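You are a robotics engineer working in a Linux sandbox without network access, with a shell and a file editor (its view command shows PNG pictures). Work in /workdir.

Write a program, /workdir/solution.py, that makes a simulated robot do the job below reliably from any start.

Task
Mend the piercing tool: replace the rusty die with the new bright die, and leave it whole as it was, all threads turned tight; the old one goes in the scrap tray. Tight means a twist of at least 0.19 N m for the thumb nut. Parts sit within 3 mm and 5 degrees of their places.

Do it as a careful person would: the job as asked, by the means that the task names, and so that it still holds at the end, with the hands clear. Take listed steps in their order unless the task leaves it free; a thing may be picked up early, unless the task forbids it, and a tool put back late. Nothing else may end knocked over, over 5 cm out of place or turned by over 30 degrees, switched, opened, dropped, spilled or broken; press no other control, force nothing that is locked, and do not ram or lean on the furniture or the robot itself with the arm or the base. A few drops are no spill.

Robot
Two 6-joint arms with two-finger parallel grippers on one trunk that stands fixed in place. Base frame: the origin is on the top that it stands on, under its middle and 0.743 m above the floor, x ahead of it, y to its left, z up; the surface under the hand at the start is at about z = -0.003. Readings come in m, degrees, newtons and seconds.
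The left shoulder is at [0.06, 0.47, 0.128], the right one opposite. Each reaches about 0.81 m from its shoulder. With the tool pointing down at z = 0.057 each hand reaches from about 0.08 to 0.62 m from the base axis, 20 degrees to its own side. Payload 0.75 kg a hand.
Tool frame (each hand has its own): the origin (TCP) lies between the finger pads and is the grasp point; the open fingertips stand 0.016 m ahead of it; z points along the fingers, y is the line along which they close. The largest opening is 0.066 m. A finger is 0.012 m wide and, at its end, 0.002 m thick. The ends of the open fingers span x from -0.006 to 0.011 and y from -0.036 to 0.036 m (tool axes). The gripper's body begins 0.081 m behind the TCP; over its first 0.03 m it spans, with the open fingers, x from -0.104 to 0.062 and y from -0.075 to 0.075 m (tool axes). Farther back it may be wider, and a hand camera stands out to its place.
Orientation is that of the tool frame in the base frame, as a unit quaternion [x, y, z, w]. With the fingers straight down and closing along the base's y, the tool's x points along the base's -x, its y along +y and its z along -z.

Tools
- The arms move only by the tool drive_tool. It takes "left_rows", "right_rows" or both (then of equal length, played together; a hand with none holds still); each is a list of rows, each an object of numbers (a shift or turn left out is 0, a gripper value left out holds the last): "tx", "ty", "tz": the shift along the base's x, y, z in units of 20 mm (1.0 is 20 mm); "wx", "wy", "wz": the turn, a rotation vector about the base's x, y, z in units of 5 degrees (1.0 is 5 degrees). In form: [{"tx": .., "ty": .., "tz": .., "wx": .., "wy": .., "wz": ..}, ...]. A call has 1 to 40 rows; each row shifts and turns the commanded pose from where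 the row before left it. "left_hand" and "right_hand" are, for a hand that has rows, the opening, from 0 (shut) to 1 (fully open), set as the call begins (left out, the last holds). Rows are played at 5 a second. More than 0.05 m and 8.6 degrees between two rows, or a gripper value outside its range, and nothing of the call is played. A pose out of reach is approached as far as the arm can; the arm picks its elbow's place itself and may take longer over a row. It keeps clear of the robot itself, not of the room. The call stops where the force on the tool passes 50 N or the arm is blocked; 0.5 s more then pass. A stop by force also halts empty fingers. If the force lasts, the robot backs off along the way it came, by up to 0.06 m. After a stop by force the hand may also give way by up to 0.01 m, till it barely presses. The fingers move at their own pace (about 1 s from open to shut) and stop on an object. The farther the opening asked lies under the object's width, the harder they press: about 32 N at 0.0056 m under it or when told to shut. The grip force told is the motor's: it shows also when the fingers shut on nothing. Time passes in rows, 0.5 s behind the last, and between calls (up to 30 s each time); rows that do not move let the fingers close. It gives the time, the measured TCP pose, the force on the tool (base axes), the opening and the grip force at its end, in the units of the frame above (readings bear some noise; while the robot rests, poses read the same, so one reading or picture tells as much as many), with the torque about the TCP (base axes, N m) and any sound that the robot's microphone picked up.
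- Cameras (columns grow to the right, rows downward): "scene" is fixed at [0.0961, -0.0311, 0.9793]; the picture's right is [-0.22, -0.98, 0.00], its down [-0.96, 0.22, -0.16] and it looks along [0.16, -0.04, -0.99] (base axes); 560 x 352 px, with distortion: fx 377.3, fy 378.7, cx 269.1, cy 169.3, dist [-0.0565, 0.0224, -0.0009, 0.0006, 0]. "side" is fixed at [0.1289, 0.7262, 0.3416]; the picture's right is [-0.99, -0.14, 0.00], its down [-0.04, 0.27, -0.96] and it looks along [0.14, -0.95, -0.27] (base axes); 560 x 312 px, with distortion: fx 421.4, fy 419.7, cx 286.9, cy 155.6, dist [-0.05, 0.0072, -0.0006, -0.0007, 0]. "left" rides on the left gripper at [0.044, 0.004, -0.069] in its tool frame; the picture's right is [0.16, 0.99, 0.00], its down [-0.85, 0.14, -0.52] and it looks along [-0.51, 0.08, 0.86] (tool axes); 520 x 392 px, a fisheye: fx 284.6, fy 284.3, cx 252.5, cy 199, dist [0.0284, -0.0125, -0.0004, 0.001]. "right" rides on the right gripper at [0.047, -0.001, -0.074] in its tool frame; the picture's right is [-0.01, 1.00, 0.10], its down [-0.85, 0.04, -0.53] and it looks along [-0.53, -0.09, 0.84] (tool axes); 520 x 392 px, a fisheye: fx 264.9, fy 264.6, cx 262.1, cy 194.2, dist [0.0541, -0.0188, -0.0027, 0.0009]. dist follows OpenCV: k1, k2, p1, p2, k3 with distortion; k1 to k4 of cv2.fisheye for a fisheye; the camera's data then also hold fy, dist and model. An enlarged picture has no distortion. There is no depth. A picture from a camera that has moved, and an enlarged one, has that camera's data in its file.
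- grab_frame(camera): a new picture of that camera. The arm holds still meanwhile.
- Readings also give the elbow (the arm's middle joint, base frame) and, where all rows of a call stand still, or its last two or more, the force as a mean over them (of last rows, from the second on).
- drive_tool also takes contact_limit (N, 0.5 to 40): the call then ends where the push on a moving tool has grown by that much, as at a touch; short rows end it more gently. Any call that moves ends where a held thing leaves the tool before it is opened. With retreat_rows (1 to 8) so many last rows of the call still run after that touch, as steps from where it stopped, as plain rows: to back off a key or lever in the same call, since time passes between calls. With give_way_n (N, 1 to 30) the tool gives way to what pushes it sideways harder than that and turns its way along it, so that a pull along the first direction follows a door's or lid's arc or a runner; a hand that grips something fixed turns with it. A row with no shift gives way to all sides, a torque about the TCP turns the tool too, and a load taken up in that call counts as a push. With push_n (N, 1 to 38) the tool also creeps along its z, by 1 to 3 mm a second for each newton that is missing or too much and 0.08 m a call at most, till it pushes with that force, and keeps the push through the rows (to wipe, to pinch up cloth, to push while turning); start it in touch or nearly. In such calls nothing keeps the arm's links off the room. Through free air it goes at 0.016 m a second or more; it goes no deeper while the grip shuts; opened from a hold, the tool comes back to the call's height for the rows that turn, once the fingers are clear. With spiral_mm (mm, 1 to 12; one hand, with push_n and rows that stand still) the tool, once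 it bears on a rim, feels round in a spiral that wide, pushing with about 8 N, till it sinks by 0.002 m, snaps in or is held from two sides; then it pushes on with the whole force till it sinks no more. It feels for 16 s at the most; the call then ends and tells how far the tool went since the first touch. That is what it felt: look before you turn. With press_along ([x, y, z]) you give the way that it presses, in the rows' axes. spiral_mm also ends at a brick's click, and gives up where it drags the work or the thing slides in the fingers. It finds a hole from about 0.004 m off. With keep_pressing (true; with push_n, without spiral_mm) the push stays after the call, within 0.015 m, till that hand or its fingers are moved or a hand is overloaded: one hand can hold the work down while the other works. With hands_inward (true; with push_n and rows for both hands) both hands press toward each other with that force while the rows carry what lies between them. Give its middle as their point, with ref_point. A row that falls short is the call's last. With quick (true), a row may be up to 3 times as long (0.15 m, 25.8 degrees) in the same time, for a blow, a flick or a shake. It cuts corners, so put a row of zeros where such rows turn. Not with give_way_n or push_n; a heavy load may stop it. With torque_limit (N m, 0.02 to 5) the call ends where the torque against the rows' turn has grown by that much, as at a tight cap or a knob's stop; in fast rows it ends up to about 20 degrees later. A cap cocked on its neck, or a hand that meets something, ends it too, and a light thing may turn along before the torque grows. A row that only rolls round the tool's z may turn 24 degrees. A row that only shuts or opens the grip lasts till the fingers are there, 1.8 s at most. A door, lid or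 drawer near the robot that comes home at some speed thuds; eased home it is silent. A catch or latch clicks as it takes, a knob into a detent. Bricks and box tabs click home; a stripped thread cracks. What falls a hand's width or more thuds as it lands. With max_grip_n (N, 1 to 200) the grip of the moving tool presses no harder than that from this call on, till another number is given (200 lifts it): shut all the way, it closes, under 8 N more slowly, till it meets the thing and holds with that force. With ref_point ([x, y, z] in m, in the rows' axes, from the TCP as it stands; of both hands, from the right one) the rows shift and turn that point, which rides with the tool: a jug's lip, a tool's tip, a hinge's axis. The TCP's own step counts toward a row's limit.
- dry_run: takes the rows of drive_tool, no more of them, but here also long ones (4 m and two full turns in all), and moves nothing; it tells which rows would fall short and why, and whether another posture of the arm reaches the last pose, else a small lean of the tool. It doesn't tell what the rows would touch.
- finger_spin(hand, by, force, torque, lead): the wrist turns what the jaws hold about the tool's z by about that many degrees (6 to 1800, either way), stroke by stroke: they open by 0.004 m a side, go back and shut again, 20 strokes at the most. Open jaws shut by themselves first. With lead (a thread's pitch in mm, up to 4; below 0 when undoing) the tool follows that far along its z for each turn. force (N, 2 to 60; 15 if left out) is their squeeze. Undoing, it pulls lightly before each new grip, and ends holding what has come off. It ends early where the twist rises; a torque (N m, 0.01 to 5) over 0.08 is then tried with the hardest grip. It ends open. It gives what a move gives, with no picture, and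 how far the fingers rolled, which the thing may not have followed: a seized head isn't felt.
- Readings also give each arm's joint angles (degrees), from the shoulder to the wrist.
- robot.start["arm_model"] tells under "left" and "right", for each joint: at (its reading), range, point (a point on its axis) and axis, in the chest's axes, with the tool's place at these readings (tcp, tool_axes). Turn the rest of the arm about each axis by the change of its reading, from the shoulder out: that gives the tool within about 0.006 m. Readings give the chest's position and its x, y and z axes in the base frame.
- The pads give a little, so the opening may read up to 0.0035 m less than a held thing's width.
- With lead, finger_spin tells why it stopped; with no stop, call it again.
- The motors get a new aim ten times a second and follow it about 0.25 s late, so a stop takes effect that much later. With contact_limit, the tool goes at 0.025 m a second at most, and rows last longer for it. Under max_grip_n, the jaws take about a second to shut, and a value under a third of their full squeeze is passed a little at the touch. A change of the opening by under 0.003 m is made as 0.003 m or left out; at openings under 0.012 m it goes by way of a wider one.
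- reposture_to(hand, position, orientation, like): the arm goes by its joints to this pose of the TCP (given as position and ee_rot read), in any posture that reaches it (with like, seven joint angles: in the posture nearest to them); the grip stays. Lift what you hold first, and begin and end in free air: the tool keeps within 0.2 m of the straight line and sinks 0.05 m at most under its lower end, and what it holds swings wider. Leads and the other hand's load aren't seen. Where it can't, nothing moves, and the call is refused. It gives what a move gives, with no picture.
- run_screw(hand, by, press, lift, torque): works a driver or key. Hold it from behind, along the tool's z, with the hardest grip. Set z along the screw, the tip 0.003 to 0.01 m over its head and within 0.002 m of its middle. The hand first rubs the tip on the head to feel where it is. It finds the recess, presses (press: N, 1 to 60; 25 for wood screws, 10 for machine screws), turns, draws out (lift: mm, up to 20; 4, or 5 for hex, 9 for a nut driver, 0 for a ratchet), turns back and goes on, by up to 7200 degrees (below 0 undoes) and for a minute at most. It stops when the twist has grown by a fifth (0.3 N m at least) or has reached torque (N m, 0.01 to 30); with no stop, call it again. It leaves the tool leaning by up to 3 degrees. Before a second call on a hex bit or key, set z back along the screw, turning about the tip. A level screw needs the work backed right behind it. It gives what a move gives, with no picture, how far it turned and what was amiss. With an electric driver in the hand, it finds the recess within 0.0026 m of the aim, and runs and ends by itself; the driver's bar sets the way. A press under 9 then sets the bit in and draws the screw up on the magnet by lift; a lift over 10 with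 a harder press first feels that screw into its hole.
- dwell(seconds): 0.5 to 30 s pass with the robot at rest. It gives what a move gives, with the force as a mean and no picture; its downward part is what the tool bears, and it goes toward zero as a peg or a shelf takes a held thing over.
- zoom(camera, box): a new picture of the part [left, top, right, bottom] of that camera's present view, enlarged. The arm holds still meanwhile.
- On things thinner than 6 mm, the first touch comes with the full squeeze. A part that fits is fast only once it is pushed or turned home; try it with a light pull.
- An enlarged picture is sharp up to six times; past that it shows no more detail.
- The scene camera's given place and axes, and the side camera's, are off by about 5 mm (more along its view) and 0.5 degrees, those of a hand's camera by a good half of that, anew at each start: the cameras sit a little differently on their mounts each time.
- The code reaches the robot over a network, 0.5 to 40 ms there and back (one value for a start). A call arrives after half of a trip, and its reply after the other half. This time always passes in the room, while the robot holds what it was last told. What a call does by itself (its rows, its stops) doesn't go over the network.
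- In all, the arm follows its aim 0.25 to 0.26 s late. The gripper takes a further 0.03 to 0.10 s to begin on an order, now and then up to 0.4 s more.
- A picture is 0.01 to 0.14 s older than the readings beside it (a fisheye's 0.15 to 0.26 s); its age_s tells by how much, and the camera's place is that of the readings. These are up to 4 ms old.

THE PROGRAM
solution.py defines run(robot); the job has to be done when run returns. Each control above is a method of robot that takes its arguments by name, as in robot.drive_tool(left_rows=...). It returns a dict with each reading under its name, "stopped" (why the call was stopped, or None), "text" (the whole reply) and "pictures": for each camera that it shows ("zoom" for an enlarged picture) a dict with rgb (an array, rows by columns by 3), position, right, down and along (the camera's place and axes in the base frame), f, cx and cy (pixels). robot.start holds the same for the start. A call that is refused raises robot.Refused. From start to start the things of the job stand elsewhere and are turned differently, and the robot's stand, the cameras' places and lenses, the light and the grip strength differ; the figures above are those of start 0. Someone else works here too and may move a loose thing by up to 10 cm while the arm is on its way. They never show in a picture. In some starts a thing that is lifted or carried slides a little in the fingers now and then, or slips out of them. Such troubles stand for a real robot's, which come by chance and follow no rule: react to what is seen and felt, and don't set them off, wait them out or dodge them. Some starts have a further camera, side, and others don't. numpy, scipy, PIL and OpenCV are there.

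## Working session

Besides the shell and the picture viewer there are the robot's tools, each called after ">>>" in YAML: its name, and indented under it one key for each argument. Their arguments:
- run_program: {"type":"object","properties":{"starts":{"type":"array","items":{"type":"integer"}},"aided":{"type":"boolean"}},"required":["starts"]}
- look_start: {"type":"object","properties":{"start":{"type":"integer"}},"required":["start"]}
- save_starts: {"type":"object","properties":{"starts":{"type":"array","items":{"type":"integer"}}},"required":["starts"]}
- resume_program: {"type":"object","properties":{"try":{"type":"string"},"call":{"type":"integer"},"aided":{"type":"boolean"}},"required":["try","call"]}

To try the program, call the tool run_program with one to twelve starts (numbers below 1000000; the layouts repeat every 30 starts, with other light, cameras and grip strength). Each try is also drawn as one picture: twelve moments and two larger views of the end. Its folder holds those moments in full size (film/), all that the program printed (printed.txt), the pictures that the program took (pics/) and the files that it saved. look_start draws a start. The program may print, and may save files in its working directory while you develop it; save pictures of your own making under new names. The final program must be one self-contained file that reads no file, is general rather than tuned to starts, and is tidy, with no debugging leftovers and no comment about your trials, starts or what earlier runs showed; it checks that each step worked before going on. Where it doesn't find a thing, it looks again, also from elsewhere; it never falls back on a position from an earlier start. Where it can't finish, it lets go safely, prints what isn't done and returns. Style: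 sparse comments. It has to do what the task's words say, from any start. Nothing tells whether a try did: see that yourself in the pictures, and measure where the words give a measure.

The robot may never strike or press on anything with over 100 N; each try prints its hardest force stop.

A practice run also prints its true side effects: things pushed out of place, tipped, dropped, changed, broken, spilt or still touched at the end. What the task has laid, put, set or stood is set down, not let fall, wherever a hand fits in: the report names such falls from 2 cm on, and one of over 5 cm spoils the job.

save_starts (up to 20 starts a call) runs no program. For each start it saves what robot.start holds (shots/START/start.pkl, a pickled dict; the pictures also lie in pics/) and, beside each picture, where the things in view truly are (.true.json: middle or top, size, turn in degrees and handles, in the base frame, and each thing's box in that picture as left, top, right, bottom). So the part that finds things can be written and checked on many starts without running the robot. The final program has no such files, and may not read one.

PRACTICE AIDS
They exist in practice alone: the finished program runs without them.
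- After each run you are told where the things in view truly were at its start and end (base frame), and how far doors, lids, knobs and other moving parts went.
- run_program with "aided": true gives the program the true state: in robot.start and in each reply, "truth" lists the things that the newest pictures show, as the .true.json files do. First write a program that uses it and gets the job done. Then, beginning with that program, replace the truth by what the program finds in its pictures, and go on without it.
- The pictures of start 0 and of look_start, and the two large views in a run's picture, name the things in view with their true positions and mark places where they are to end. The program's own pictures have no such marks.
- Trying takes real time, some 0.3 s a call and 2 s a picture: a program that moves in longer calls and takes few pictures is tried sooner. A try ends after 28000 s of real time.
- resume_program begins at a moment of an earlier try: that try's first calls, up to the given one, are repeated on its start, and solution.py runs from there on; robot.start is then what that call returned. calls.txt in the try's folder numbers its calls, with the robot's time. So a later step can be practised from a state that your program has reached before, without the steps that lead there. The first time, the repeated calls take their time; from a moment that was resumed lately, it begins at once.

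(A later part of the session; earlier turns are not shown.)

```bash
cd /workdir && cat dev/c_parts.py
```

```text
# ---------------------------------------------------------------- the tool and the hand

# Proportions in mm for a plate 108 mm long; the true size is measured.
# The tool's frame has its origin on the bench under the die, x along the plate, y toward the pillars.
DECK, POCKET_FLOOR, PLATE_SEAT, NUT_SEAT, STUD_TOP, PILLAR_TOP = 22.4, 16.9, 35.45, 46.6, 53.1, 61.4
STUDS = (-40.0, 40.0)
PITCH = 1.25


def base_shape():
    shape = Shape()
    deck = rectangle(-79.15, 79.15, -41.9, 65.15)
    shape.outline(deck, DECK, pitch=4)
    shape.prism(deck, 0, DECK)
    shape.outline(rectangle(-24.6, 24.6, -18.1, 18.1), DECK)
    for side in (-1, 1):
        shape.line((side * 24.1, -42, DECK), (side * 24.1, -18, DECK), GROOVE, 1.2)
        shape.line((side * 24.1, 18, DECK), (side * 24.1, 65.1, DECK), GROOVE, 1.5)
        pillar, bolt = (side * 61.4, 50.2), (side * 93, 9.3)
        shape.ring((*pillar, PILLAR_TOP), 6.1, DARK)
        shape.ring((*pillar, 28), 10.25)
        shape.prism(circle(pillar, 7.7), DECK, 60)
        shape.prism(circle(pillar, 10.2), DECK, 28)
        lug = rectangle(*sorted((side * 70, side * 103.8)), -6.9, 25.5)
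        shape.outline(lug, 6.5, pitch=3)
        shape.prism(lug, 0, 6.5)
        shape.ring((*bolt, 7.9), 8.2, DARK)
        shape.prism(circle(bolt, 6.5), 6.5, 13)
    for x in STUDS:
        shape.ring((x, 0, STUD_TOP), 2.77, DARK)
        shape.prism(circle((x, 0), 9.3), DECK, PLATE_SEAT)
        shape.prism(circle((x, 0), 3.7), PLATE_SEAT, STUD_TOP - 1)
    return shape


def plate_shape():
    shape, height = Shape(), NUT_SEAT - PLATE_SEAT
    outline = rectangle(-54, 54, -14.85, 14.85)
    shape.prism(outline, 0, height)
    for z in (0, height):
        shape.outline(outline, z)
        for x in STUDS:
            shape.ring((np.sign(x) * 8.38, 0, z), 2.5, HOLE, 16)
            shape.ring((x, 0, z), 4.3)
    return shape


def nut_shape():
    shape = Shape()
    knurl = circle((0, 0), 1, 64) * np.tile((1, 0.965), 32)[:, None]
    for radius, z in ((12.1, 15.79), (13.02, 14.8), (13.02, 6.5), (12.1, 5.5)):
        shape.outline(knurl * radius, z)
    for corner in knurl * 13.02:
        shape.line((*corner, 7), (*corner, 14), pitch=3)
    shape.ring((0, 0, 15.79), 3.97, HOLE, 61)
    shape.ring((0, 0, 0), 3.97, HOLE, 61)
    shape.ring((0, 0, 0), 8.35, count=60)
    shape.prism(circle((0, 0), 12.55, 24), 5.5, 14.8)
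    shape.prism(circle((0, 0), 8.35, 24), 0, 6.5)
    return shape


def die_shape():
    shape = Shape()
    outline = np.array([(-14.6, -16.7), (23.2, -16.7), (23.2, 16.7), (-23.2, 16.7), (-23.2, -8.1)])
    face = outline - [(-0.2, -0.5), (0.5, -0.5), (0.5, 0.5), (-0.5, 0.5), (-0.5, -0.2)]
    shape.prism(outline, 0, 17.85)
    for corner in outline:
        shape.line((*corner, 0), (*corner, 17.88), pitch=3)
    for face_level, edge_level in ((18.4, 17.88), (-0.5, 0)):
        shape.outline(face, face_level, pitch=3)
        shape.outline(outline, edge_level)
        shape.line((*outline[0], edge_level), (*outline[-1], edge_level), pitch=1.5)
        for x in (-8.34, 8.34):
            shape.ring((x, 0, face_level), 2.25, HOLE, 24)
    return shape


TIP = 16 * MM
PAD = 5 * MM
BODY = np.array([(x, y * (90 - 0.58 * abs(x)), -81) for x in np.linspace(-104, 62, 11) for y in np.linspace(-1, 1, 9)]) * MM


def finger_edges(opening):
    shape = Shape()
    for side in (-1, 1):
        for a, b in (((-1.6, 0, 16), (8.4, 0, 16)), ((-1.6, 0, 16), (-6.5, 0, -14)),
                     ((8.3, 2.95, 15), (14.2, 15.4, -14))):
            a, b, inside = (np.array([a, b, (4, 0, -5)]) * MM + (0, opening / 2, 0)) * (1, side, 1)
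            shape.add(np.linspace(a, b, 20)[1:-1], unit(b - a), unit(inside - (a + b) / 2), DARK)
    return shape


def finger_points(opening):
    """Points along the edges and faces of each finger."""
    tip = list(product((-3, 3, 9.5), (-0.5, 1.5, 3.5), [16.5]))
    root = list(product((-21, 5, 25), (-0.5, 18, 36), [-50]))
    finger = np.linspace(tip, root, 16).reshape(-1, 3) * MM + (0, opening / 2, 0)
    return np.array([finger, finger * (1, -1, 1)])


def finger_bulk(opening):
    shape = Shape()
    for finger in finger_points(opening):
        planes = np.unique(ConvexHull(finger).equations.round(7), axis=0)
        shape.solids.append((planes[:, :3], -planes[:, 3]))
    return shape


class Part:
    """A loose part: where it is, or was before it got lost, and where it belongs."""

    def __init__(self, name, shape, colour, period, grip_height, seat, lead_in):
        self.name, self.shape, self.colour, self.period = name, shape, colour, period
        self.grip_height, self.seat, self.lead_in = grip_height, seat, lead_in
        self.size = np.ptp(shape.points, axis=0)
        self.middle = UP * self.size[2] / 2
        self.round = period < 90 * DEG
        self.flips = [self.turned(np.eye(4), pose(rot(axis * np.pi))) for axis in np.eye(3)]
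        self.symmetries = [spin(k * period) for k in range(round(2 * np.pi / period))]
        if len(self.symmetries) == 2:
            self.symmetries += self.flips[:2]
        self.pose, self.lost = seat, False
        self.spots, self.tried = [], []

    @property
    def place(self):
        return carry(self.pose, self.middle)

    @property
    def upright(self):
        return self.pose[2, 2] > np.cos(35 * DEG)

    def turn_to(self, T):
        return norm(gap(T, self.pose)[3:])

    def seen_at(self, T):
        """Takes a measured pose; a symmetric part is held to have turned as little as possible."""
        self.pose, self.lost = min((T @ same for same in self.symmetries), key=self.turn_to), False

    def drift(self, before):
        """The motion from an earlier pose to the present one, without a round part's turn about its axis."""
        return self.pose @ inv(before @ spin(self.round * yaw_of(inv(before) @ self.pose)))

    def turned(self, T, turn):
        return T @ shift(*self.middle) @ turn @ shift(*-self.middle)

    def all_ways(self, T):
        count = int(self.period / ((2 if self.round else 6) * DEG))
        return [T @ spin(self.period * k / count) for k in range(count)]

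    def lookalikes(self, T):
        """Groups of poses that are easily taken for this one, the most upright first."""
        poses = sorted([T] + [T @ flip for flip in self.flips[:1 if self.round else 3]], key=lambda P: -round(P[2, 2]))
        return [self.all_ways(P) if self.round else [P] for P in poses]

    def balances(self, T):
        """Whether the part can lie like this with nothing to lean on."""
        points = (self.shape.points - self.middle) @ T[:3, :3].T
        tipped = unit(np.c_[circle((0, 0), 0.25), np.ones(12)])
        return (points @ tipped.T).min(0).max() < points[:, 2].min() + 0.5 * MM

    def attitudes(self, fallen):
        """The ways in which the part may be turned as it lies."""
        if not fallen:
            return self.all_ways(np.eye(4))
        tilts = np.arange(1, 8) * 22.5 * DEG
        sides = [spin(k * 90 * DEG) for k in range(4 if self.period > np.pi else 2)]
        return self.all_ways(lean(np.pi)) + [spin(yaw * DEG) @ lean(tilt) @ side
                                             for yaw, tilt, side in product(range(0, 360, 9), tilts, sides)]

    def widths(self, yaw):
        """The directions in which fingers can close on the part, in the base's axes and its own, and its width."""
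        T, ways = self.pose, list(zip(np.r_[np.eye(3), -np.eye(3)], np.tile(self.size, 2)))
        if self.round:
            T = T @ spin(np.arctan2(T[2, 1], T[2, 0]) if tilt_of(T) > 10 * DEG else yaw - yaw_of(T))
            ways = [(np.r_[way, 0], self.size[0]) for way in circle((0, 0), 1, 24)] + ways[2::3]
        return [(T[:3, :3] @ way, way, width) for way, width in ways if abs(T[2, :3] @ way) < 0.72]

    def sits(self, height=2 * MM):
        if self.lost:
            return False
        miss = inv(self.seat) @ self.pose
        askew = 0 if self.round else abs(wrap(yaw_of(miss), self.period))
        return norm(miss[:2, 3]) < 2.5 * MM and abs(miss[2, 3]) < height and max(askew, tilt_of(miss)) < 3 * DEG
```

```bash
cd /workdir && cat dev/d_arm.py && sed -n 1,330p dev/e_job.py
```

```text
# ---------------------------------------------------------------- the arm

JOINTS = [0, 1, 3, 4, 5, 6]
FRICTION = np.array([0.30, 0.55, 0.40, 0.17, 0.12, 0.25]) * DEG
ROW_UNITS = np.array([0.02] * 3 + [5 * DEG] * 3)
FULL_OPENING = 66 * MM
TOUCH = 25


class Arm:
    """One arm. Poses are true ones: `error` leads from the motors' reading to the true pose."""

    def __init__(self, robot, side):
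        self.robot, self.side, self.reply = robot, side, robot.start
        model, chest = robot.start["arm_model"][side], np.array(robot.start["chest position"])
        self.home_angles = np.array(model["at"])[JOINTS] * DEG
        self.limits = np.array(model["range"])[JOINTS] * DEG
        self.pivots = np.array(model["point"])[JOINTS] + chest
        self.axes = unit(np.array(model["axis"])[JOINTS])
        self.home = pose(rot(rotvec(np.array(model["tool_axes"]).T)), model["tcp"] + chest)
        self.shoulder = self.pivots[1]
        self.error = np.zeros(6)
        self.aim = self.read
        if tilt_of(self.read) < 5 * DEG:
            self.aim = flat(self.read[:3, 3], yaw_of(self.read)) @ pose(DOWN)
        self.sag = self.inverse(self.aim) - self.inverse(self.read)
        self.still = False

    def value(self, name):
        return np.array(self.reply[f"{self.side}_{name}"], float)

    @property
    def read(self):
        return pose(Rotation.from_quat(self.value("ee_rot")).as_matrix(), self.value("position"))

    @property
    def pose(self):
        return moved(self.read, self.error)

    @property
    def opening(self):
        return float(self.value("gripper_width"))

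    @property
    def upthrust(self):
        return self.value("wrist_force")[2]

    @property
    def pressed(self):
        return norm(self.value("wrist_force")) > 22

    @property
    def angles(self):
        return self.value("joint angles")[JOINTS] * DEG

    def bearing(self, place):
        return np.arctan2(*(place - self.shoulder)[1::-1])

    def forward(self, angles):
        T, axes, pivots = np.eye(4), [], []
        for axis, pivot, R in zip(self.axes, self.pivots, rot(self.axes * (angles - self.home_angles)[:, None])):
            axes.append(T[:3, :3] @ axis)
            pivots.append(carry(T, pivot))
            T = T @ pose(R, pivot - R @ pivot)
        T = T @ self.home
        return T, np.hstack([np.cross(axes, T[:3, 3] - pivots), axes]).T

    def inverse(self, target):
        bearing = self.bearing(target[:3, 3])
        angles = np.array([bearing, 0.3, 1.0, 0, 1.5, wrap(bearing - yaw_of(target))])
        for _ in range(30):
            T, jacobian = self.forward(angles)
            step = np.linalg.solve(jacobian.T @ jacobian + 1e-6 * np.eye(6), jacobian.T @ gap(target, T))
            angles += step * min(1.0, 0.4 / (abs(step).max() + 1e-12))
            if abs(step).max() < 1e-4:
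                break
        return wrap(angles)

    def spans(self, target):
        """Whether the joints' ranges allow this pose with some to spare, elbow and wrist well bent."""
        goal = moved(target, -self.error)
        angles = self.inverse(goal)
        spare = np.array([4, 4, 35, 100, 3, 4]) * DEG, np.array([4, 4, 12, 100, 3, 4]) * DEG
        within = np.all((angles > self.limits[:, 0] + spare[0]) & (angles < self.limits[:, 1] - spare[1]))
        return within and angles[4] > 24 * DEG and norm(gap(goal, self.forward(angles)[0])) < 1e-3

    def path(self, start, end, pace, turn=8 * DEG):
        """Steps along a straight line, turning the way round that the wrist allows."""
        change = self.inverse(end) - self.inverse(start)
        swing = change[0] - change[5]
        rest = rotvec(inv(spin(swing) @ start) @ end)
        way = end[:3, 3] - start[:3, 3]
        count = int(max(norm(way) / pace, (abs(swing) + norm(rest)) / turn)) + 1
        poses = [pose(spin(swing * t) @ start @ pose(rot(rest * t)), start[:3, 3] + way * t)
                 for t in np.linspace(0, 1, count + 1)]
        return [gap(b, a) for a, b in zip(poses, poses[1:])]

    def rows(self, steps):
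        names = ("tx", "ty", "tz", "wx", "wy", "wz")
        return {f"{self.side}_rows": [dict(zip(names, map(float, step / ROW_UNITS))) for step in steps]}

    def passes(self, route):
        """Whether the arm gets through these poses without meeting the robot itself."""
        aims = [self.aim] + [moved(T, -self.error) for T in route]
        steps = [step for a, b in zip(aims, aims[1:]) for step in self.path(a, b, 0.1, 30 * DEG)]
        return "fall short" not in self.robot.dry_run(**self.rows(steps))["text"]

    def send(self, steps, opening=None, **options):
        if opening is not None:
            options[f"{self.side}_hand"] = float(min(1.0, opening / FULL_OPENING))
        for first in range(0, len(steps), 40):
            self.reply = self.robot.drive_tool(**self.rows(steps[first:first + 40]), **options)
            for step in steps[first:first + 40]:
                self.aim = moved(self.aim, step)
            self.still = not np.any(steps)
            lag = gap(self.aim, self.read)
            fell_short = (norm(lag[:3]) > 0.05 or norm(lag[3:]) > 15 * DEG) and not self.pressed
            ended_early = self.reply["stopped"] or fell_short
            if ended_early or "out of reach" in self.reply["text"]:
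                self.aim = self.forward(self.inverse(self.read) + self.sag)[0]
            if ended_early:
                raise Trouble(f"a move ended early ({self.reply['stopped'] or 'out of reach'})")

    def wait(self, **options):
        self.send([np.zeros(6)], **options)

    def shut(self):
        self.wait(opening=0, max_grip_n=200)
        for _ in range(3):
            before = self.opening
            self.wait()
            if before - self.opening < 0.3 * MM:
                break

    def roll(self, angle):
        count = int(abs(angle) / (20 * DEG)) + 1
        self.send([np.r_[0, 0, 0, self.aim[:3, 2] * angle / count]] * count)

    def roll_to(self, angle):
        self.roll(angle - self.angles[5])

    def move(self, target, free=True, pace=0.03, **options):
        """One straight move, aimed beyond the joints' sag and friction; a free one also measures the sag."""
        goal = moved(target, -self.error)
        before, wanted = self.inverse(self.read), self.inverse(goal)
        if norm(gap(goal, self.forward(wanted)[0])) > 1e-3 or abs(wanted[5]) > self.limits[5, 1]:
            raise Trouble("a pose is out of reach")
        aimed = wanted + self.sag + FRICTION * np.clip((wanted - before) / (0.08 * DEG), -1, 1)
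        self.send(self.path(self.aim, self.forward(aimed)[0], pace), **options)
        if free and self.pressed:
            self.move(self.pose, free=False)
            raise Trouble("the hand meets something")
        if free:
            after = self.inverse(self.read)
            lag, travel = self.inverse(self.aim) - after, after - before
            seen = np.where(abs(travel) > 0.1 * DEG, lag - FRICTION * np.sign(travel),
                            np.clip(self.sag, lag - 0.8 * FRICTION, lag + 0.8 * FRICTION))
            self.sag += np.where(abs(travel) > 3 * DEG, 0.9, 0.5) * (np.clip(seen, -4 * DEG, 4 * DEG) - self.sag)

    def settle(self, target, side=0.5 * MM, height=1 * MM, turn=0.7 * DEG):
        """Repeats the move until the hand rests at the target; the bounds widen as tries go by."""
        sag = self.sag.copy()
        for attempt in range(24):
            miss, ease = gap(target, self.pose), max(1, attempt / 8)
            if norm(miss[:2]) < side * ease and abs(miss[2]) < height * ease and norm(miss[3:]) < turn * ease:
                return
            if attempt > 3 and norm(miss[:3]) > 6 * MM + side:
                break
            self.move(target, pace=0.015, contact_limit=TOUCH)
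        self.sag = sag
        self.move(self.pose, free=False)
        raise Trouble("the hand does not get to its place")

    def lower(self, target, beyond=4 * MM, push=7):
        """Goes down in small steps until something bears the hand; tells the height left over the target."""
        give = 8 * MM * max(1, norm((target[:3, 3] - self.shoulder)[:2]) / 0.36)
        left, unloaded = self.pose[2, 3] - target[2, 3], [0]
        for z in np.arange(left - 2 * MM, -beyond - give, -2 * MM):
            self.move(shift(z=z) @ target, free=False)
            before, left = left, self.pose[2, 3] - target[2, 3]
            if before - left > 0.8 * MM:
                unloaded.append(self.upthrust)
            elif self.upthrust - np.median(unloaded) > push or left - z > give:
                break
        return left

    def work_in(self, target):
        """Lowers the hand, rubbing to and fro wherever it catches; tells whether it got down."""
        left, depth = self.lower(target), 3 * MM
        for k in range(14):
            if left < 1.5 * MM:
                break
            aside = (1 + k / 12) * MM * np.array([np.cos(k * 155 * DEG), np.sin(k * 155 * DEG)])
            turn = spin((k % 3 - 1) * 0.7 * DEG)
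            self.move(shift(*aside, left - depth) @ target @ turn, free=False, pace=1.5 * MM)
            depth = np.clip(depth + (4 - self.upthrust) * 0.1 * MM, 2 * MM, 6 * MM)
            if self.pose[2, 3] - target[2, 3] < left - 0.7 * MM:
                left = self.lower(target)
        return left < 2 * MM

    def lift(self, height):
        """Draws the hand straight up, harder if it lags; tells how far it rose."""
        start = self.pose
        for z in (min(3 * MM, height / 2), *height + np.arange(4) * 3 * MM):
            self.move(shift(z=z) @ start, free=False, pace=6 * MM)
            if z >= height and self.pose[2, 3] - start[2, 3] > height - 3 * MM:
                break
        return self.pose[2, 3] - start[2, 3]


# ---------------------------------------------------------------- seeing the bench

BENCH = -4 * MM
TRAY_RIM, TRAY_FLOOR = 29 * MM, 4 * MM
WORK_AREA = np.array([(-0.08, -0.6, BENCH), (0.56, 0.36, BENCH)])
REST = {"left": pose(DOWN, (0.25, 0.45, 0.28)), "right": pose(DOWN, (0.27, -0.47, 0.28))}
LEAFLET_FREE = 0.36
STATIONS = ((0.36, -0.44), (0.27, -0.26), (0.36, -0.17), (0.24, -0.02), (0.09, -0.17), (0.19, -0.32))
HAND_FIELD = np.array([(80, 0, 20), (0, 70, 20), (0, -70, 20), (-30, 0, 20)]) * MM
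LOOSE = (4 * MM,) * 3 + (4 * DEG,) * 3


def box_round(points, margin):
    return np.vstack([points + margin * step for step in np.r_[np.eye(3)[:2], -np.eye(3)[:2]]])


def on_bench(point):
    return np.all((point[:2] > WORK_AREA[0, :2]) & (point[:2] < WORK_AREA[1, :2]))


class Bench:
    """What the cameras have shown of the tool, its parts and the tray."""

    def __init__(self, robot, arm):
        self.robot, self.arm = robot, arm
        self.lenses = {name: View(robot.start["pictures"][name]) for name in ("scene", arm.side)}
        self.mount = inv(arm.read) @ self.lenses[arm.side].pose
        self.tool = self.tray = self.held = self.in_hand = None
        self.unit, self.base, self.parts = MM, Shape(), []

    def at(self, x, y, z, yaw=0.0):
        return self.tool @ flat(np.array([x, y, z]) * self.unit, yaw * DEG)

    def zoom(self, camera, points):
        lens = self.lenses[camera]
        pixels = lens.project(points)
        size = np.array([lens.width, lens.height])
        low = np.clip(pixels.min(0), 0, size - 30)
        high = np.clip(pixels.max(0), low + 30, size)
        return View(self.robot.zoom(camera=camera, box=[int(v) for v in (*low, *high)])["pictures"]["zoom"])

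    def scene_view(self, points=None):
        corners = np.array(list(product(*WORK_AREA.T)))
        return self.zoom("scene", corners if points is None else points)

    def hand_view(self, points=None):
        arm = self.arm
        if not arm.still:
            arm.wait()
        self.lenses[arm.side].pose = arm.pose @ self.mount
        view = self.zoom(arm.side, carry(arm.pose, HAND_FIELD) if points is None else points)
        view.pose = arm.pose @ self.mount
        view.cover = finger_bulk(arm.opening).at(arm.pose)
        return view

    def others(self, but):
        return [part for part in self.parts if part not in (but, self.held) and not part.lost]

    def solids(self, but=None):
        return sum((part.shape.bulk().at(part.pose) for part in self.others(but)), self.base.bulk().at(self.tool))

    def tray_walls(self):
        walls = Shape()
        if self.tray is None:
            return walls
        x, y = self.tray.sides / 2
        for side in (-1, 1):
            walls.prism(rectangle(*sorted((side * x, side * (x - 6 * MM))), -y, y), -TRAY_RIM, 2 * MM)
            walls.prism(rectangle(-x, x, *sorted((side * y, side * (y - 6 * MM)))), -TRAY_RIM, 2 * MM)
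        return walls.at(self.tray.pose)

    def ground(self, point, but):
        """The height of what stands on the bench at this point."""
        solids = self.solids(but)
        heights = BENCH + np.arange(70) * MM
        return next((z for z in heights[::-1] if solids.room(np.array([[*point[:2], z]])) < 0), BENCH)

    def visit(self, x, y):
        """Yields the hand's camera high over this point, or as near to it as is safe."""
        arm, place = self.arm, np.array([min(x, LEAFLET_FREE), y, 0.16])
        reach = np.clip(norm((place - arm.shoulder)[:2]), 0.2, 0.5)
        station = flat(arm.shoulder * (1, 1, 0), arm.bearing(place)) @ pose(DOWN, (reach, 0, place[2]))
        if arm.spans(station) and arm.passes([station]):
            arm.move(station, opening=None if self.held else FULL_OPENING)
            yield self.hand_view

    def lookouts(self, nearby=False):
        """Brings the arm into position for one look after the other; yields the camera to use."""
        arm = self.arm
        if arm.pose[2, 3] < 0.12:
            arm.move(shift(z=0.125 - arm.pose[2, 3]) @ arm.pose)
        if nearby:
            yield from self.visit(*arm.pose[:2, 3])
        arm.move(REST[arm.side] if self.held is None else shift(z=-0.16) @ REST[arm.side])
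        yield self.scene_view
        for station in STATIONS:
            yield from self.visit(*station)

    def find_tool(self, camera):
        model = base_shape() + plate_shape().at(shift(z=PLATE_SEAT)) + die_shape().bulk().at(shift(z=POCKET_FLOOR))
        for x in STUDS:
            model += nut_shape().bulk().at(shift(x, 0, NUT_SEAT + 1))
        nuts = [patch.centre for patch in camera().patches("brass", BENCH + 63 * MM)
                if on_bench(patch.centre) and 14 * MM < patch.sides.min() and patch.sides.max() < 45 * MM]
        pairs = [(a, b) for a, b in combinations(nuts, 2) if 72 * MM < norm(a - b) < 96 * MM]
        for a, b in sorted(pairs, key=lambda pair: pair[0][0] + pair[1][0])[:3]:
            size = norm(a - b) / np.ptp(STUDS)
            guess = flat(((a + b) / 2) * (1, 1, 0) + UP * BENCH, np.arctan2(*(a - b)[1::-1]))
            view = camera(box_round(np.array([a, b]), 0.085))
            guesses = [guess @ spin(turn * DEG) for turn in (0, 180, -2, 2, 178, 182)]
            fit = match(view, model.at(np.eye(4), size), guesses, (4 * MM, 4 * MM, 0, 0, 0, 2 * DEG, 0.03), 0.012)
            if fit and fit.share > 0.68:
                self.tool, self.unit = fit.pose, size * fit.size
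                self.base = base_shape().at(np.eye(4), self.unit)
                return True
        return False

    def find_tray(self, camera):
        trays = [patch for patch in camera().patches("red", BENCH + TRAY_RIM)
                 if on_bench(patch.centre) and 0.06 < patch.sides.min() and patch.sides.max() < 0.24]
        if trays:
            self.tray = min(trays, key=lambda patch: norm(patch.centre - self.tool[:3, 3]))
        return bool(trays)

    def find(self, part, camera, within=1.0):
        """Looks for a part by its colour and shape, no farther than `within` from its last place."""
        def distance(patch):
            return norm(view.on_level(view.project(patch.centre), part.place[2]) - part.place)

        def unlikeness(patch):
            return norm(np.log(np.sort(patch.sides) / part.size[1::-1])) - patch.fill + distance(patch)

        part.lost, view = True, camera()
        patches = [patch for patch in view.patches(part.colour, BENCH + part.size[2])
                   if on_bench(patch.centre) and patch.sides.min() > 0.3 * part.size[1] and distance(patch) < within]
        for patch in sorted(patches, key=unlikeness)[:5]:
            pixel, place = view.project(patch.centre), patch.centre
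            for _ in range(3):
                ground = self.ground(place, part)
                place = view.on_level(pixel, ground + 0.7 * part.size[2])
            close = camera(box_round(place[None], 0.6 * part.size[0] + 0.015))
            close.cover += self.solids(part).at(shift(z=-3 * MM))
            if self.recognises(part, close, self.examine(part, close, close.project(place), ground)):
                return True
        return False

    def examine(self, part, view, pixel, ground):
        """The best fit at this pixel of the part, lying in any way that it can."""
        props = self.solids(part) + self.tray_walls()

        def lies(T):
            return tilt_of(T) < 25 * DEG or part.balances(T) or props.room(carry(T, part.shape.points[::7])) < 8 * MM

        def guesses(fallen):
            for T in part.attitudes(fallen):
                height = -carry(T, part.shape.points - part.middle)[:, 2].min()
                yield pose(T, view.on_level(pixel, ground + height)) @ shift(*-part.middle)

        freedom = np.array(LOOSE) * (1, 1, 1, 2, 2, 2)
        fit = best_fit((match(view, part.shape, filter(lies, guesses(fallen)), freedom, 0.02) for fallen in (0, 1)), 0.97)
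        fit = fit and best_fit((match(view, part.shape, alike, freedom, 0.01) for alike in part.lookalikes(fit.pose)), 1)
        return fit if fit and lies(fit.pose) else None

    def recognises(self, part, view, fit):
        """Takes a fit as the part's pose unless it is poor, has the wrong colour or shows the part's twin."""
        if not fit or fit.share < (0.65 if fit.pose[2, 2] > 0.8 else 0.6):
            return False
        middle = carry(fit.pose, part.middle)
        inside, around = (view.colours(middle + reach * (fit.edges.points - middle)) for reach in (0.5, 1.4))
        colour = np.median(inside, 0)
        if part.colour == ("bright" if colour.min() < 0.7 * colour.max() else "rust"):
            return False
        if part.colour == "bright" and part.lost and tilt_of(fit.pose) > 25 * DEG:
            if np.percentile(inside, 75) < 1.3 * np.median(around):
                return False
        if any(norm(middle - twin.place) < part.size[2] for twin in self.others(part) if twin.period == part.period):
            return False
        part.seen_at(fit.pose)
        return True

    def search(self, name, find, nearby=False):
        if not any(find(camera) for camera in self.lookouts(nearby)):
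            raise Trouble(f"the {name} is nowhere to be seen")

    def look_for(self, part, nearby):
        def find(camera):
            if not (self.find(part, camera) and (part.place[0] < LEAFLET_FREE or self.confirms(part))):
                part.pose, part.lost = last, True
            return not part.lost

        last, part.lost = part.pose, True
        self.search(part.name, find, nearby)

    def confirms(self, part):
        """Looks from a second side, from which a drawing on the leaflet would seem to lie elsewhere."""
        place = part.place
        aims = carry(flat(place, self.arm.bearing(place)), [(-0.05, -0.04, 0), (-0.05, 0.04, 0)])
        x, y, _ = max(aims, key=lambda aim: norm(aim - self.arm.pose[:3, 3]))
        return any(self.visit(x, y)) and self.sight(part, 0.02) and norm((part.place - place)[:2]) < 0.02

    def calibrate(self):
        """Finds from the fingertips how the camera sits on the hand."""
        edges = finger_edges(self.arm.opening)
        view = self.hand_view(box_round(carry(self.arm.pose, edges.points), 5 * MM))
        view.cover = Shape()
        guesses = [self.arm.pose @ shift(z=z * MM) for z in (0, -2, 2, -4, 4, -6, 6, -9, 9)]
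        fit = match(view, edges, guesses, (4 * MM,) * 3, 0.01)
        if not fit or fit.share < 0.75:
            raise Trouble("the hand's camera does not show the fingertips")
        self.mount = inv(fit.pose) @ view.pose

    def locate(self):
        """Finds from the tool's base where the hand truly is."""
        view = self.hand_view()
        hand = self.arm.pose
        if self.held:
            view.cover += self.held.shape.bulk().at(hand @ self.in_hand)
        model = self.base + self.solids().at(inv(self.tool))
        far = (moved(self.tool, (0, 0, z * MM, x * DEG, y * DEG, yaw * DEG)) for z in (0, -12, 12)
               for yaw in (0, -3, 3, -6, 6, -9, 9) for x, y in product((0, -4, 4), repeat=2))
        searches = ([self.tool], np.array(LOOSE) * 0.3, 0.008), (far, LOOSE, 0.04)
        fit = best_fit((match(view, model, *search) for search in searches), 0.75)
        if not fit or fit.share < 0.55:
            raise Trouble("the hand's camera does not show the tool")
        self.arm.error = gap(self.tool @ inv(fit.pose) @ hand, self.arm.read)

    def sight(self, part, span=0.01):
        """Measures the pose of a part near where it is thought to be."""
        guess = part.pose = self.arm.pose @ self.in_hand if part is self.held else part.pose
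        view = self.hand_view(box_round(carry(guess, part.shape.points), span * 0.7))
        view.cover += self.solids(part).at(shift(z=-1 * MM))
        near = part.all_ways(guess) if part.round else [guess @ spin(turn * DEG) for turn in (0, -4, 4)]
        fits = (match(view, part.shape, guesses, LOOSE, span) for guesses in (near, self.wider(part, guess)))
        if not self.recognises(part, view, best_fit(fits, 0.86)):
            return False
        if part is self.held:
            self.in_hand = inv(self.arm.pose) @ part.pose
        return True

    def wider(self, part, guess):
        closing = guess[:3, :3].T @ self.arm.pose[:3, 1]
        tilts = (0, -6, 6, -13, 13, -22, 22) if part is self.held else (0,)
        for z, tilt in product((0, -4, 4, -8), tilts):
            T = shift(z=z * MM) @ part.turned(guess, pose(rot(closing * tilt * DEG)))
            yield from [T] if part is self.held and not part.round else part.all_ways(T)


# ---------------------------------------------------------------- the job

LEANS = np.array([-46, -32, 0, 20, 35]) * DEG
SWINGS = [*map(lean, np.linspace(LEANS[0], LEANS[-1], 42)), *(pose(rot((roll * DEG, 0, 0))) for roll in (-38, 38))]
STROKE = 160 * DEG
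COARSE_TURN, FINE_TURN = 7 * DEG, 2 * DEG
TIGHT, TIGHT_ENOUGH = 0.38, 0.24


def righting(in_hand):
    """How near to upright a swing of the hand can bring its load, and that swing."""
    misses = [np.arccos(np.clip(swing[2, :3] @ DOWN @ in_hand[:3, 2], -1, 1)) + 0.1 * tilt_of(swing) for swing in SWINGS]
    return min(misses), SWINGS[np.argmin(misses)]


class Job:
    def __init__(self, robot):
        self.robot = robot
        self.arm = Arm(robot, "right")
        self.bench = Bench(robot, self.arm)
        self.setbacks = 0

    def list_parts(self):
        at, size = self.bench.at, self.bench.unit

        def part(name, shape, colour, period, grip_height, x, z, free):
            return Part(name, shape.at(np.eye(4), size), colour, period * DEG, grip_height * size, at(x, 0, z),
                        (free - z) * size)

        self.nuts = [part(f"{side} thumb nut", nut_shape(), "brass", 11.25, 4.5, x, NUT_SEAT, STUD_TOP)
                     for side, x in zip(("left", "right"), STUDS)]
        self.plate = part("stripper plate", plate_shape(), "blue", 180, 2, 0, PLATE_SEAT, STUD_TOP)
        self.rusty = part("rusty die", die_shape(), "rust", 360, 8, 0, POCKET_FLOOR, DECK)
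        self.bright = part("bright die", die_shape(), "bright", 360, 9, 0, POCKET_FLOOR, DECK)
        self.bench.parts = [*self.nuts, self.plate, self.rusty, self.bright]
        for nut, side in zip(self.nuts, np.sign(STUDS)):
            nut.spots = [at(side * x, y, DECK) for x, y in ((33, 48), (-33, 48), (0, 52))]
        self.plate.spots = [at(x, -22, DECK, yaw) for x in (-68, 68) for yaw in (-90, 90)]
        for die in (self.rusty, self.bright):
            die.spots = [at(x, -28, DECK, yaw) for x in (61, -61) for yaw in (0, 180)]

    def survey(self):
        arm, bench = self.arm, self.bench
        Arm(self.robot, "left").move(REST["left"])
        bench.search("piercing tool", bench.find_tool)
        self.list_parts()
        bench.search(self.bright.name, lambda camera: bench.find(self.bright, camera))
        bench.search("scrap tray", bench.find_tray)
        for yaw in (90, 130, 50):
            arm.move(bench.at(0, 10, 150, yaw) @ pose(DOWN), opening=FULL_OPENING)
            with suppress(Trouble):
                bench.calibrate()
                return bench.locate()
        raise Trouble("the hand's camera does not show the tool")

    # ------------------------------------------------------------ moving about

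    def outline(self, opening=None):
        """Points on the fingers and on what they hold, in the hand's frame."""
        points = finger_points(opening or self.arm.opening).reshape(-1, 3)
        held = self.bench.held
        return np.vstack([points, carry(self.bench.in_hand, held.shape.points)]) if held else points

    def route(self, target):
        """Up, and across to over the target, clear of everything on the tool."""
        here = self.arm.pose
        if not self.bench.held:
            target = shift(*-0.05 * target[:2, 2]) @ target
        margin = 8 * MM + 0.05 * norm((target - here)[:2, 3])
        top = self.bench.at(0, 0, PILLAR_TOP + 3)[2, 3] + margin
        return [shift(z=max(0, top - carry(T, self.outline())[:, 2].min())) @ T for T in (here, target)]

    def travel(self, target, **options):
        up, over = self.route(target)
        if self.setbacks:
            options["contact_limit"] = TOUCH
        if up[2, 3] > self.arm.pose[2, 3] + 2 * MM:
            self.arm.move(up, pace=0.012)
        self.arm.move(over, **options)

    def choose(self, options, part):
```

```bash
cd /workdir && sed -n 330,770p dev/e_job.py
```

```text
    def choose(self, options, part):
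        """Of (cost, hand pose, opening, ...) options, the best that the arm reaches with room for the hand."""
        obstacles = self.bench.solids(part).at(shift(z=-1.5 * MM)) + self.bench.tray_walls()
        ahead = max(self.bench.at(0, 70, 0)[0, 3], part.pose[0, 3] + 0.02)

        def price(option):
            cost, hand, opening = option[:3]
            fingers, body = carry(hand, finger_points(opening).reshape(-1, 3)), carry(hand, BODY)
            # The leaflet may stand right behind the farthest thing, leaning away.
            leaflet = (ahead + 0.6 * body[:, 2] - body[:, 0]).min()
            cost += max(0, 4 - obstacles.room(fingers) / MM) * 2 + max(0, -leaflet / MM) * 0.2
            cost += 50 * (obstacles.room(carry(hand, self.outline(opening))) < 0)
            cost += 8 * sum(norm(gap(hand, failed)[3:]) < 10 * DEG for failed in part.tried)
            return cost + max(0, self.arm.inverse(hand)[2] / DEG - 145) * 0.3

        for option in sorted(options, key=price):
            hand = option[1]
            route, body = self.route(hand) + [hand @ shift(z=-0.04), shift(z=-6 * MM) @ hand], carry(hand, BODY)
            roomy = obstacles.room(body) > 12 * MM and body[:, 2].min() > BENCH + 6 * MM
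            if roomy and self.arm.spans(hand) and self.arm.spans(route[1]) and self.arm.passes(route):
                return option[1:]
        raise Trouble(f"the hand cannot get at the {part.name}")

    # ------------------------------------------------------------ picking and placing

    def suits(self, part, in_hand):
        """Whether a part that is held like this can be put in its seat."""
        if part.round:
            return norm(in_hand[:2, 3]) < 2.5 * MM and tilt_of(in_hand) < 4 * DEG and in_hand[2, 3] < 26 * MM
        hand = part.seat @ inv(in_hand)
        tips = carry(hand, finger_points(part.size[1]).reshape(-1, 3))[:, 2].min()
        return (abs(in_hand[1, 1]) > 0.9 and abs(in_hand[0, 3]) < 15 * MM and tilt_of(in_hand) < 16 * DEG
                and tips > self.bench.at(0, 0, DECK)[2, 3] and self.arm.spans(hand))

    def grips(self, part):
        top, lowest = part.pose[:3, 2], carry(part.pose, part.shape.points)[:, 2].min()
        to_turn = not part.upright and part is not self.rusty
        tilts = LEANS if to_turn else np.array([0, -12, 12, -24, 24]) * DEG
        plays = (6, 3) if part.upright else (12, 6, 3)
        offsets = np.array([0, -30, 30] if part is self.plate else [0]) * MM
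        for (axis, way, width), tilt, play, x in product(part.widths(yaw_of(self.bench.tool)), tilts, plays, offsets):
            opening = min(width + 2 * play * MM, FULL_OPENING)
            up = top if part.upright else unit(UP - axis * axis[2])
            frame = pose(np.c_[np.cross(axis, up), axis, up], carry(part.pose, (x, 0, part.grip_height + PAD)))
            hand = frame @ lean(tilt) @ pose(DOWN, (4 * MM * abs(tilt), 0, TIP - PAD))
            hand[2, 3] += max(0, lowest + 1.5 * MM - carry(hand, finger_points(opening))[..., 2].min())
            in_hand = inv(hand) @ part.pose
            cost = 30 * righting(in_hand)[0] if to_turn else 4 * (not self.suits(part, in_hand)) + 7 * abs(tilt)
            if opening > width + 5 * MM and carry(inv(hand), frame[:3, 3])[2] < TIP + 1 * MM:
                cost += 5 * tilt_of(hand) + 40 * abs(axis[2]) + 6 / play + 0.75 * way[1] + 0.3 * abs(x) / MM
                yield cost, hand, opening, width

    def over_tool(self):
        return norm(carry(inv(self.bench.tool), self.arm.pose[:3, 3])[:2]) < 0.085

    def follow(self, part, hand, span):
        """The hand's pose, corrected for where the part is seen now; None if the grip has to be planned anew."""
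        expected = part.pose
        self.sight(part, span)
        step = gap(part.drift(expected) @ hand, hand)
        if norm(step * (1, 1, 1, 0.03, 0.03, 0.03)) > 7 * MM:
            return None
        return moved(hand, step if part.upright else step * (1, 1, 1, 0, 0, 1))

    def approach(self, part):
        """Brings the open fingers close before the part; tells the pose and the width of the grip."""
        for again in range(4):
            grips = [(cost + 5 * again * norm(gap(hand, self.arm.pose)[3:]), hand, *rest)
                     for cost, hand, *rest in self.grips(part)]
            hand, opening, width = self.choose(grips, part)
            self.travel(hand, opening=opening)
            if self.over_tool():
                self.bench.locate()
            hand = self.follow(part, hand, 0.02)
            if hand is None:
                continue
            clear = carry(inv(hand) @ part.pose, part.shape.points)[:, 2].min() - TIP - 8 * MM
            self.arm.settle(hand @ shift(z=clear), 1.5 * MM, 2 * MM, 1.5 * DEG)
            hand = self.follow(part, hand, 0.006)
            if hand is not None:
                return hand, width
        raise Trouble(f"the {part.name} does not keep its place")

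    def grip(self, part):
        arm = self.arm
        hand, width = self.approach(part)
        with suppress(Trouble):
            arm.settle(hand, 0.7 * MM)
        if norm(gap(hand, arm.pose)[:3]) > 5 * MM:
            raise Trouble(f"the fingers do not get round the {part.name}")
        arm.shut()
        if abs(arm.opening - width) > 3 * MM:
            raise Trouble(f"the fingers missed the {part.name}")

    def take(self, part):
        arm, bench = self.arm, self.bench
        if part.lost or (self.setbacks > 1 and not part.sits(part.lead_in)):
            bench.look_for(part, nearby=self.setbacks % 3 < 2)
        try:
            self.grip(part)
        except Trouble:
            if self.setbacks:
                part.tried.append(arm.pose)
            raise
        bench.held, bench.in_hand, part.tried = part, inv(arm.pose) @ part.pose, []
        height = part.lead_in + 6 * MM if part.sits(part.lead_in) else 10 * MM
        if arm.lift(height) < height - 7 * MM:
            raise Trouble(f"the {part.name} does not come up")

    def sight(self, part, span):
        if not (self.bench.sight(part, span) or self.bench.find(part, self.bench.hand_view, 0.03)):
            raise Trouble(f"the {part.name} is not where it was")

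    def check_hold(self, part):
        if self.arm.opening < 8 * MM:
            raise Trouble(f"the {part.name} is not in the fingers")
        if not self.bench.sight(part, 0.007):
            if self.setbacks % 3 == 2:
                self.turn_up(part)
            raise Trouble(f"the {part.name} cannot be made out in the fingers")

    def let_go(self):
        arm, bench = self.arm, self.bench
        arm.wait(opening=arm.opening + 10 * MM)
        if bench.held:
            bench.held.pose, bench.held = arm.pose @ bench.in_hand, None
        arm.move(arm.pose @ shift(z=-25 * MM), pace=8 * MM)

    def crowding(self, points, wanted):
        """By how many millimetres the points are too near the tray or the waiting bright die."""
        loose, die = self.bench.tray_walls(), self.bright
        if die is not self.bench.held and not die.lost and not die.sits():
            loose += die.shape.at(die.pose)
        return max(0, wanted - loose.room(points)) / MM

    def put_aside(self, part):
        arm, bench = self.arm, self.bench
        self.check_hold(part)
        options = []
        for rank, spot in enumerate(part.spots):
            if part.round:
                spot = spot @ spin(yaw_of(bench.at(0, 0, 0, 180) @ pose(DOWN) @ bench.in_hand) - yaw_of(spot))
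            crowding = self.crowding(carry(spot, part.shape.points), 30 * MM)
            options.append((rank / 2 + crowding, spot @ inv(bench.in_hand), arm.opening + 10 * MM, spot))
        hand, _, spot = self.choose(options, part)
        self.travel(hand)
        bench.locate()
        self.check_hold(part)
        hand = spot @ inv(bench.in_hand)
        arm.settle(shift(z=20 * MM) @ hand, 1.2 * MM, 3 * MM, 1.5 * DEG)
        arm.settle(shift(z=4 * MM) @ hand, 1.2 * MM, 1.5 * MM, 1.5 * DEG)
        if arm.lower(hand, push=5) > 5 * MM:
            part.spots.append(part.spots.pop(0))
            raise Trouble(f"something lies under the {part.name}")
        self.let_go()
        self.sight(part, 0.008)

    def ensure_suits(self, part):
        self.check_hold(part)
        if not self.suits(part, self.bench.in_hand):
            self.put_aside(part)
            raise Trouble(f"the {part.name} needs another grip")

    def insert(self, part):
        arm, bench = self.arm, self.bench
        self.ensure_suits(part)
        self.travel(part.seat @ inv(bench.in_hand))
        arm.settle(shift(z=part.lead_in + 14 * MM) @ part.seat @ inv(bench.in_hand), 1.5 * MM, 2 * MM, 1.5 * DEG)
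        bench.locate()
        for aside in [(0, 0), (0, 0), *circle((0, 0), 0.8 * MM, 5)]:
            arm.settle(shift(z=part.lead_in + 5 * MM) @ part.seat @ inv(bench.in_hand), 1 * MM, 1.5 * MM)
            self.ensure_suits(part)
            bench.locate()
            hand = part.seat @ shift(*aside) @ inv(bench.in_hand)
            arm.settle(shift(z=part.lead_in + 2.5 * MM) @ hand, 0.4 * MM, turn=0.5 * DEG)
            if arm.work_in(hand):
                break
            arm.lift(hand[2, 3] + part.lead_in + 6 * MM - arm.pose[2, 3])
            self.check_hold(part)
        else:
            raise Trouble(f"the {part.name} does not go in")
        self.let_go()
        bench.locate()
        self.sight(part, 0.006)
        if not part.sits():
            raise Trouble(f"the {part.name} does not sit right")

    def bearing_on(self, spot, turn, swing):
        """The pose in which a hand that is turned and swung like this sets its load on the spot."""
        hand = spin(self.arm.bearing(spot) + turn) @ swing @ pose(DOWN)
        load = carry(hand @ self.bench.in_hand, self.bench.held.middle)
        return pose(hand, spot - (*load[:2], carry(hand, self.outline())[:, 2].min()))

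    def set_down(self, hand):
        self.travel(hand)
        self.arm.settle(shift(z=14 * MM) @ hand, 4 * MM, 4 * MM, 3 * DEG)
        self.arm.lower(hand, beyond=15 * MM, push=5)
        self.let_go()
        self.arm.move(shift(z=0.04) @ self.arm.pose)

    def turn_up(self, part):
        """Swings the hand over, so that a part that lay on a wrong face is set down nearer to upright."""
        arm, bench = self.arm, self.bench
        swing = righting(bench.in_hand)[1]
        spots = [bench.at(x, y, 0)[:3, 3] for x, y in ((90, -115), (170, -70), (0, -120), (190, 40), (-170, 30))]
        spots.sort(key=lambda spot: spot[0] < arm.shoulder[0])
        options = [(rank + self.crowding(spot[None], 70 * MM) + abs(np.cos(2 * turn)),
                    self.bearing_on(spot, turn, swing), arm.opening + 10 * MM)
                   for (rank, spot), turn in product(enumerate(spots), np.arange(-7, 8) * 22.5 * DEG)]
        self.set_down(self.choose(options, part)[0])
        part.lost = True

    def over_tray(self):
        """The hand's pose that puts the held die on the tray's floor, the more leaning the farther the reach."""
        spot = self.bench.tray.innermost() + UP * (TRAY_FLOOR - TRAY_RIM)
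        options = [((tilt + abs(turn)) / 10, self.bearing_on(spot, turn * DEG, lean(-tilt * DEG)),
                    self.arm.opening + 10 * MM) for tilt, turn in product(range(0, 56, 5), (0, -25, 25))]
        return self.choose(options, self.rusty)[0]

    def scrap(self, die):
        bench = self.bench
        self.check_hold(die)
        for _ in range(4):
            expected = bench.tray.centre
            self.travel(self.over_tray())
            if not bench.find_tray(bench.hand_view) or bench.tray.inset(bench.tray.innermost()) < 0.038:
                bench.search("scrap tray", bench.find_tray, nearby=self.setbacks % 2)
            elif norm(bench.tray.centre - expected) < 0.05:
                break
        else:
            raise Trouble("the hand does not get over the scrap tray")
        self.set_down(self.over_tray())
        if not self.scrapped(bench.hand_view):
            die.lost = True
            raise Trouble("the rusty die is not in the scrap tray")

    def scrapped(self, camera):
        view = camera()
        return any(patch.sides.min() > 15 * MM and tray.inset(patch.centre) > 5 * MM
                   for tray in view.patches("red", BENCH + TRAY_RIM)
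                   for patch in view.patches("rust", BENCH + TRAY_FLOOR + self.rusty.size[2]))

    # ------------------------------------------------------------ the thumb nuts

    def on_stud(self, nut, wrist, height):
        """The hand's pose round a nut that stands so high over its seat, with the wrist at this angle."""
        place = carry(nut.seat, UP * (height + nut.grip_height + TIP))
        hand = flat(place, self.arm.bearing(place)) @ pose(DOWN)
        return hand @ spin(wrist - self.arm.inverse(moved(hand, -self.arm.error))[5])

    def height_of(self, nut):
        if not self.bench.sight(nut, 0.005):
            raise Trouble(f"the {nut.name} is not on its stud")
        return nut.pose[2, 3] - nut.seat[2, 3]

    def grip_on_stud(self, nut, wrist):
        arm = self.arm
        opening = nut.size[0] + 16 * MM
        if norm(carry(inv(nut.pose), arm.pose[:3, 3]) - UP * (nut.grip_height + TIP)) < 8 * MM:
            arm.wait(opening=opening)
            arm.roll_to(wrist)
        else:
            self.travel(self.on_stud(nut, wrist, 30 * MM), opening=opening)
            self.bench.locate()
            arm.settle(self.on_stud(nut, wrist, self.height_of(nut) + 16 * MM), 1.5 * MM, 2 * MM, 1.5 * DEG)
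            self.bench.locate()
        height = self.height_of(nut)
        arm.settle(self.on_stud(nut, wrist, height), 0.7 * MM)
        arm.shut()
        if abs(arm.opening - nut.size[0]) > 3.5 * MM:
            raise Trouble(f"the fingers missed the {nut.name}")
        return height

    def comes_away(self):
        """Pulls lightly; if the nut holds, the pull is taken off again."""
        arm = self.arm
        here, aim = arm.pose, arm.aim
        arm.move(shift(z=7 * MM) @ here, free=False, pace=4 * MM)
        if arm.pose[2, 3] - here[2, 3] > 2.5 * MM:
            return True
        arm.send(arm.path(arm.aim, aim, 0.02))
        return False

    def unscrew(self, nut):
        arm, bench = self.arm, self.bench
        for _ in range(16):
            self.grip_on_stud(nut, STROKE)
            in_hand = inv(arm.pose) @ nut.pose
            arm.roll_to(-STROKE)
            if self.comes_away():
                bench.held, bench.in_hand = nut, in_hand
                arm.lift(5 * MM)
                return
            nut.pose = shift(z=PITCH * MM * STROKE / np.pi) @ nut.pose
        raise Trouble(f"the {nut.name} does not come off")

    def start_thread(self, nut):
        arm, bench = self.arm, self.bench
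        self.ensure_suits(nut)
        self.travel(self.on_stud(nut, -STROKE, nut.lead_in + 15 * MM))
        for aside in [(0, 0), (0, 0), *circle((0, 0), 1 * MM, 4)]:
            bench.locate()
            arm.settle(self.on_stud(nut, -STROKE, nut.lead_in + 10 * MM), 1 * MM, 1.5 * MM)
            self.ensure_suits(nut)
            bench.locate()
            hand = self.on_stud(nut, -STROKE, 0)
            hand[:3, 3] += carry(nut.seat, (*aside, nut.lead_in)) - (hand @ bench.in_hand)[:3, 3]
            arm.settle(shift(z=3 * MM) @ hand, 0.4 * MM)
            arm.lower(hand, beyond=0)
            arm.roll_to(STROKE)
            self.idle_torques = [arm.value("torque")[2]]
            if not self.comes_away():
                nut.pose, bench.held = arm.pose @ bench.in_hand, None
                return
            arm.lift(5 * MM)
            arm.roll_to(-STROKE)
        raise Trouble(f"the {nut.name} does not take the thread")

    def twist(self):
        return self.arm.value("torque")[2] - np.clip(np.median(self.idle_torques), 0, 0.3)

    def tighten(self, nut):
        """Runs the nut down, its last turn step by step, until the twist is reached."""
        arm = self.arm
        for _ in range(14):
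            height = self.grip_on_stud(nut, -STROKE)
            free = (height - 1.5 * MM) / (PITCH * MM) * 360 * DEG
            if free > 20 * DEG:
                arm.roll_to(min(free - STROKE, STROKE))
                self.idle_torques.append(arm.value("torque")[2])
            nut.pose = shift(z=-np.clip(height, 0, PITCH * MM * STROKE / np.pi)) @ nut.pose
            twists, step = [], FINE_TURN
            while arm.angles[5] < STROKE - 2 * DEG and len(twists) < 16 and max(twists, default=0) < TIGHT:
                arm.roll(step)
                twists = twists + [self.twist()] if self.twist() > 0.1 else []
                step = FINE_TURN if twists else COARSE_TURN
            if len(twists) == 16 or max(twists, default=0) >= TIGHT:
                arm.wait()
                if min(twists[-1], self.twist()) > TIGHT_ENOUGH:
                    return self.let_go()
        raise Trouble(f"the {nut.name} does not get tight")

    # ------------------------------------------------------------ the sequence

    def recover(self):
        """Brings hand and knowledge into a state from which a step can be tried again."""
        arm, bench = self.arm, self.bench
        arm.wait()
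        if bench.held and arm.opening < 8 * MM:
            bench.held.pose, bench.held.lost, bench.held = arm.pose @ bench.in_hand, True, None
        if not bench.held:
            arm.wait(opening=max(arm.opening + 8 * MM, 40 * MM))
        arm.move(self.route(arm.pose)[0], pace=8 * MM)

    def attempt(self, step, *arguments, tries=4):
        for self.setbacks in range(tries):
            try:
                return step(*arguments)
            except Trouble:
                if self.setbacks == tries - 1:
                    raise
                with suppress(Trouble):
                    self.recover()

    def bring(self, part, deliver):
        def step():
            for _ in range(5):
                if self.bench.held is not part:
                    self.take(part)
                if part.upright or part is self.rusty:
                    return deliver(part)
                self.turn_up(part)
            raise Trouble(f"the {part.name} does not come upright")

        self.attempt(step, tries=10)

    def take_off_nuts(self):
        for nut in self.nuts:
            self.attempt(self.unscrew, nut)
            self.bring(nut, self.put_aside)

    def discard_rusty_die(self):
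        try:
            self.bring(self.rusty, self.scrap)
        except Trouble:
            self.recover()
            if self.bench.held or not any(map(self.scrapped, self.bench.lookouts())):
                raise

    def put_on_nuts(self):
        for nut in self.nuts:
            self.bring(nut, self.start_thread)
            self.attempt(self.tighten, nut)

    def inspect(self):
        self.travel(self.bench.at(0, 15, 110, 90) @ pose(DOWN), opening=FULL_OPENING)
        self.bench.locate()
        for part in self.nuts:
            if not (self.bench.sight(part, 0.005) and part.sits(2 * MM)):
                raise Trouble(f"the {part.name} does not sit right")

    def withdraw(self):
        arm = self.arm
        if self.bench.held:
            with suppress(Trouble):
                self.put_aside(self.bench.held)
        if self.bench.held:
            with suppress(Trouble):
                arm.lower(pose(arm.pose, (*arm.pose[:2, 3], BENCH + TIP)))
        with suppress(Trouble):
            self.let_go()
        with suppress(Trouble):
            self.travel(REST["right"])

    def run(self):
        steps = [("finding the tool, the bright die and the tray", lambda: self.attempt(self.survey, tries=1)),
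                 ("taking off the thumb nuts", self.take_off_nuts),
                 ("lifting off the stripper plate", lambda: self.bring(self.plate, self.put_aside)),
                 ("putting the rusty die in the scrap tray", self.discard_rusty_die),
                 ("fitting the bright die", lambda: self.bring(self.bright, self.insert)),
                 ("putting back the stripper plate", lambda: self.bring(self.plate, self.insert)),
                 ("tightening the thumb nuts", self.put_on_nuts),
                 ("the last check", lambda: self.attempt(self.inspect, tries=2))]
        try:
            while steps:
                steps[0][1]()
                steps.pop(0)
            print("Done: the bright die is fitted, both nuts are tight and the rusty die is in the scrap tray.")
        except (Trouble, self.robot.Refused) as trouble:
            print(f"Stopped: {trouble}. Not done: {'; '.join(name for name, _ in steps)}.")
        finally:
            self.withdraw()


def run(robot):
    Job(robot).run()
```

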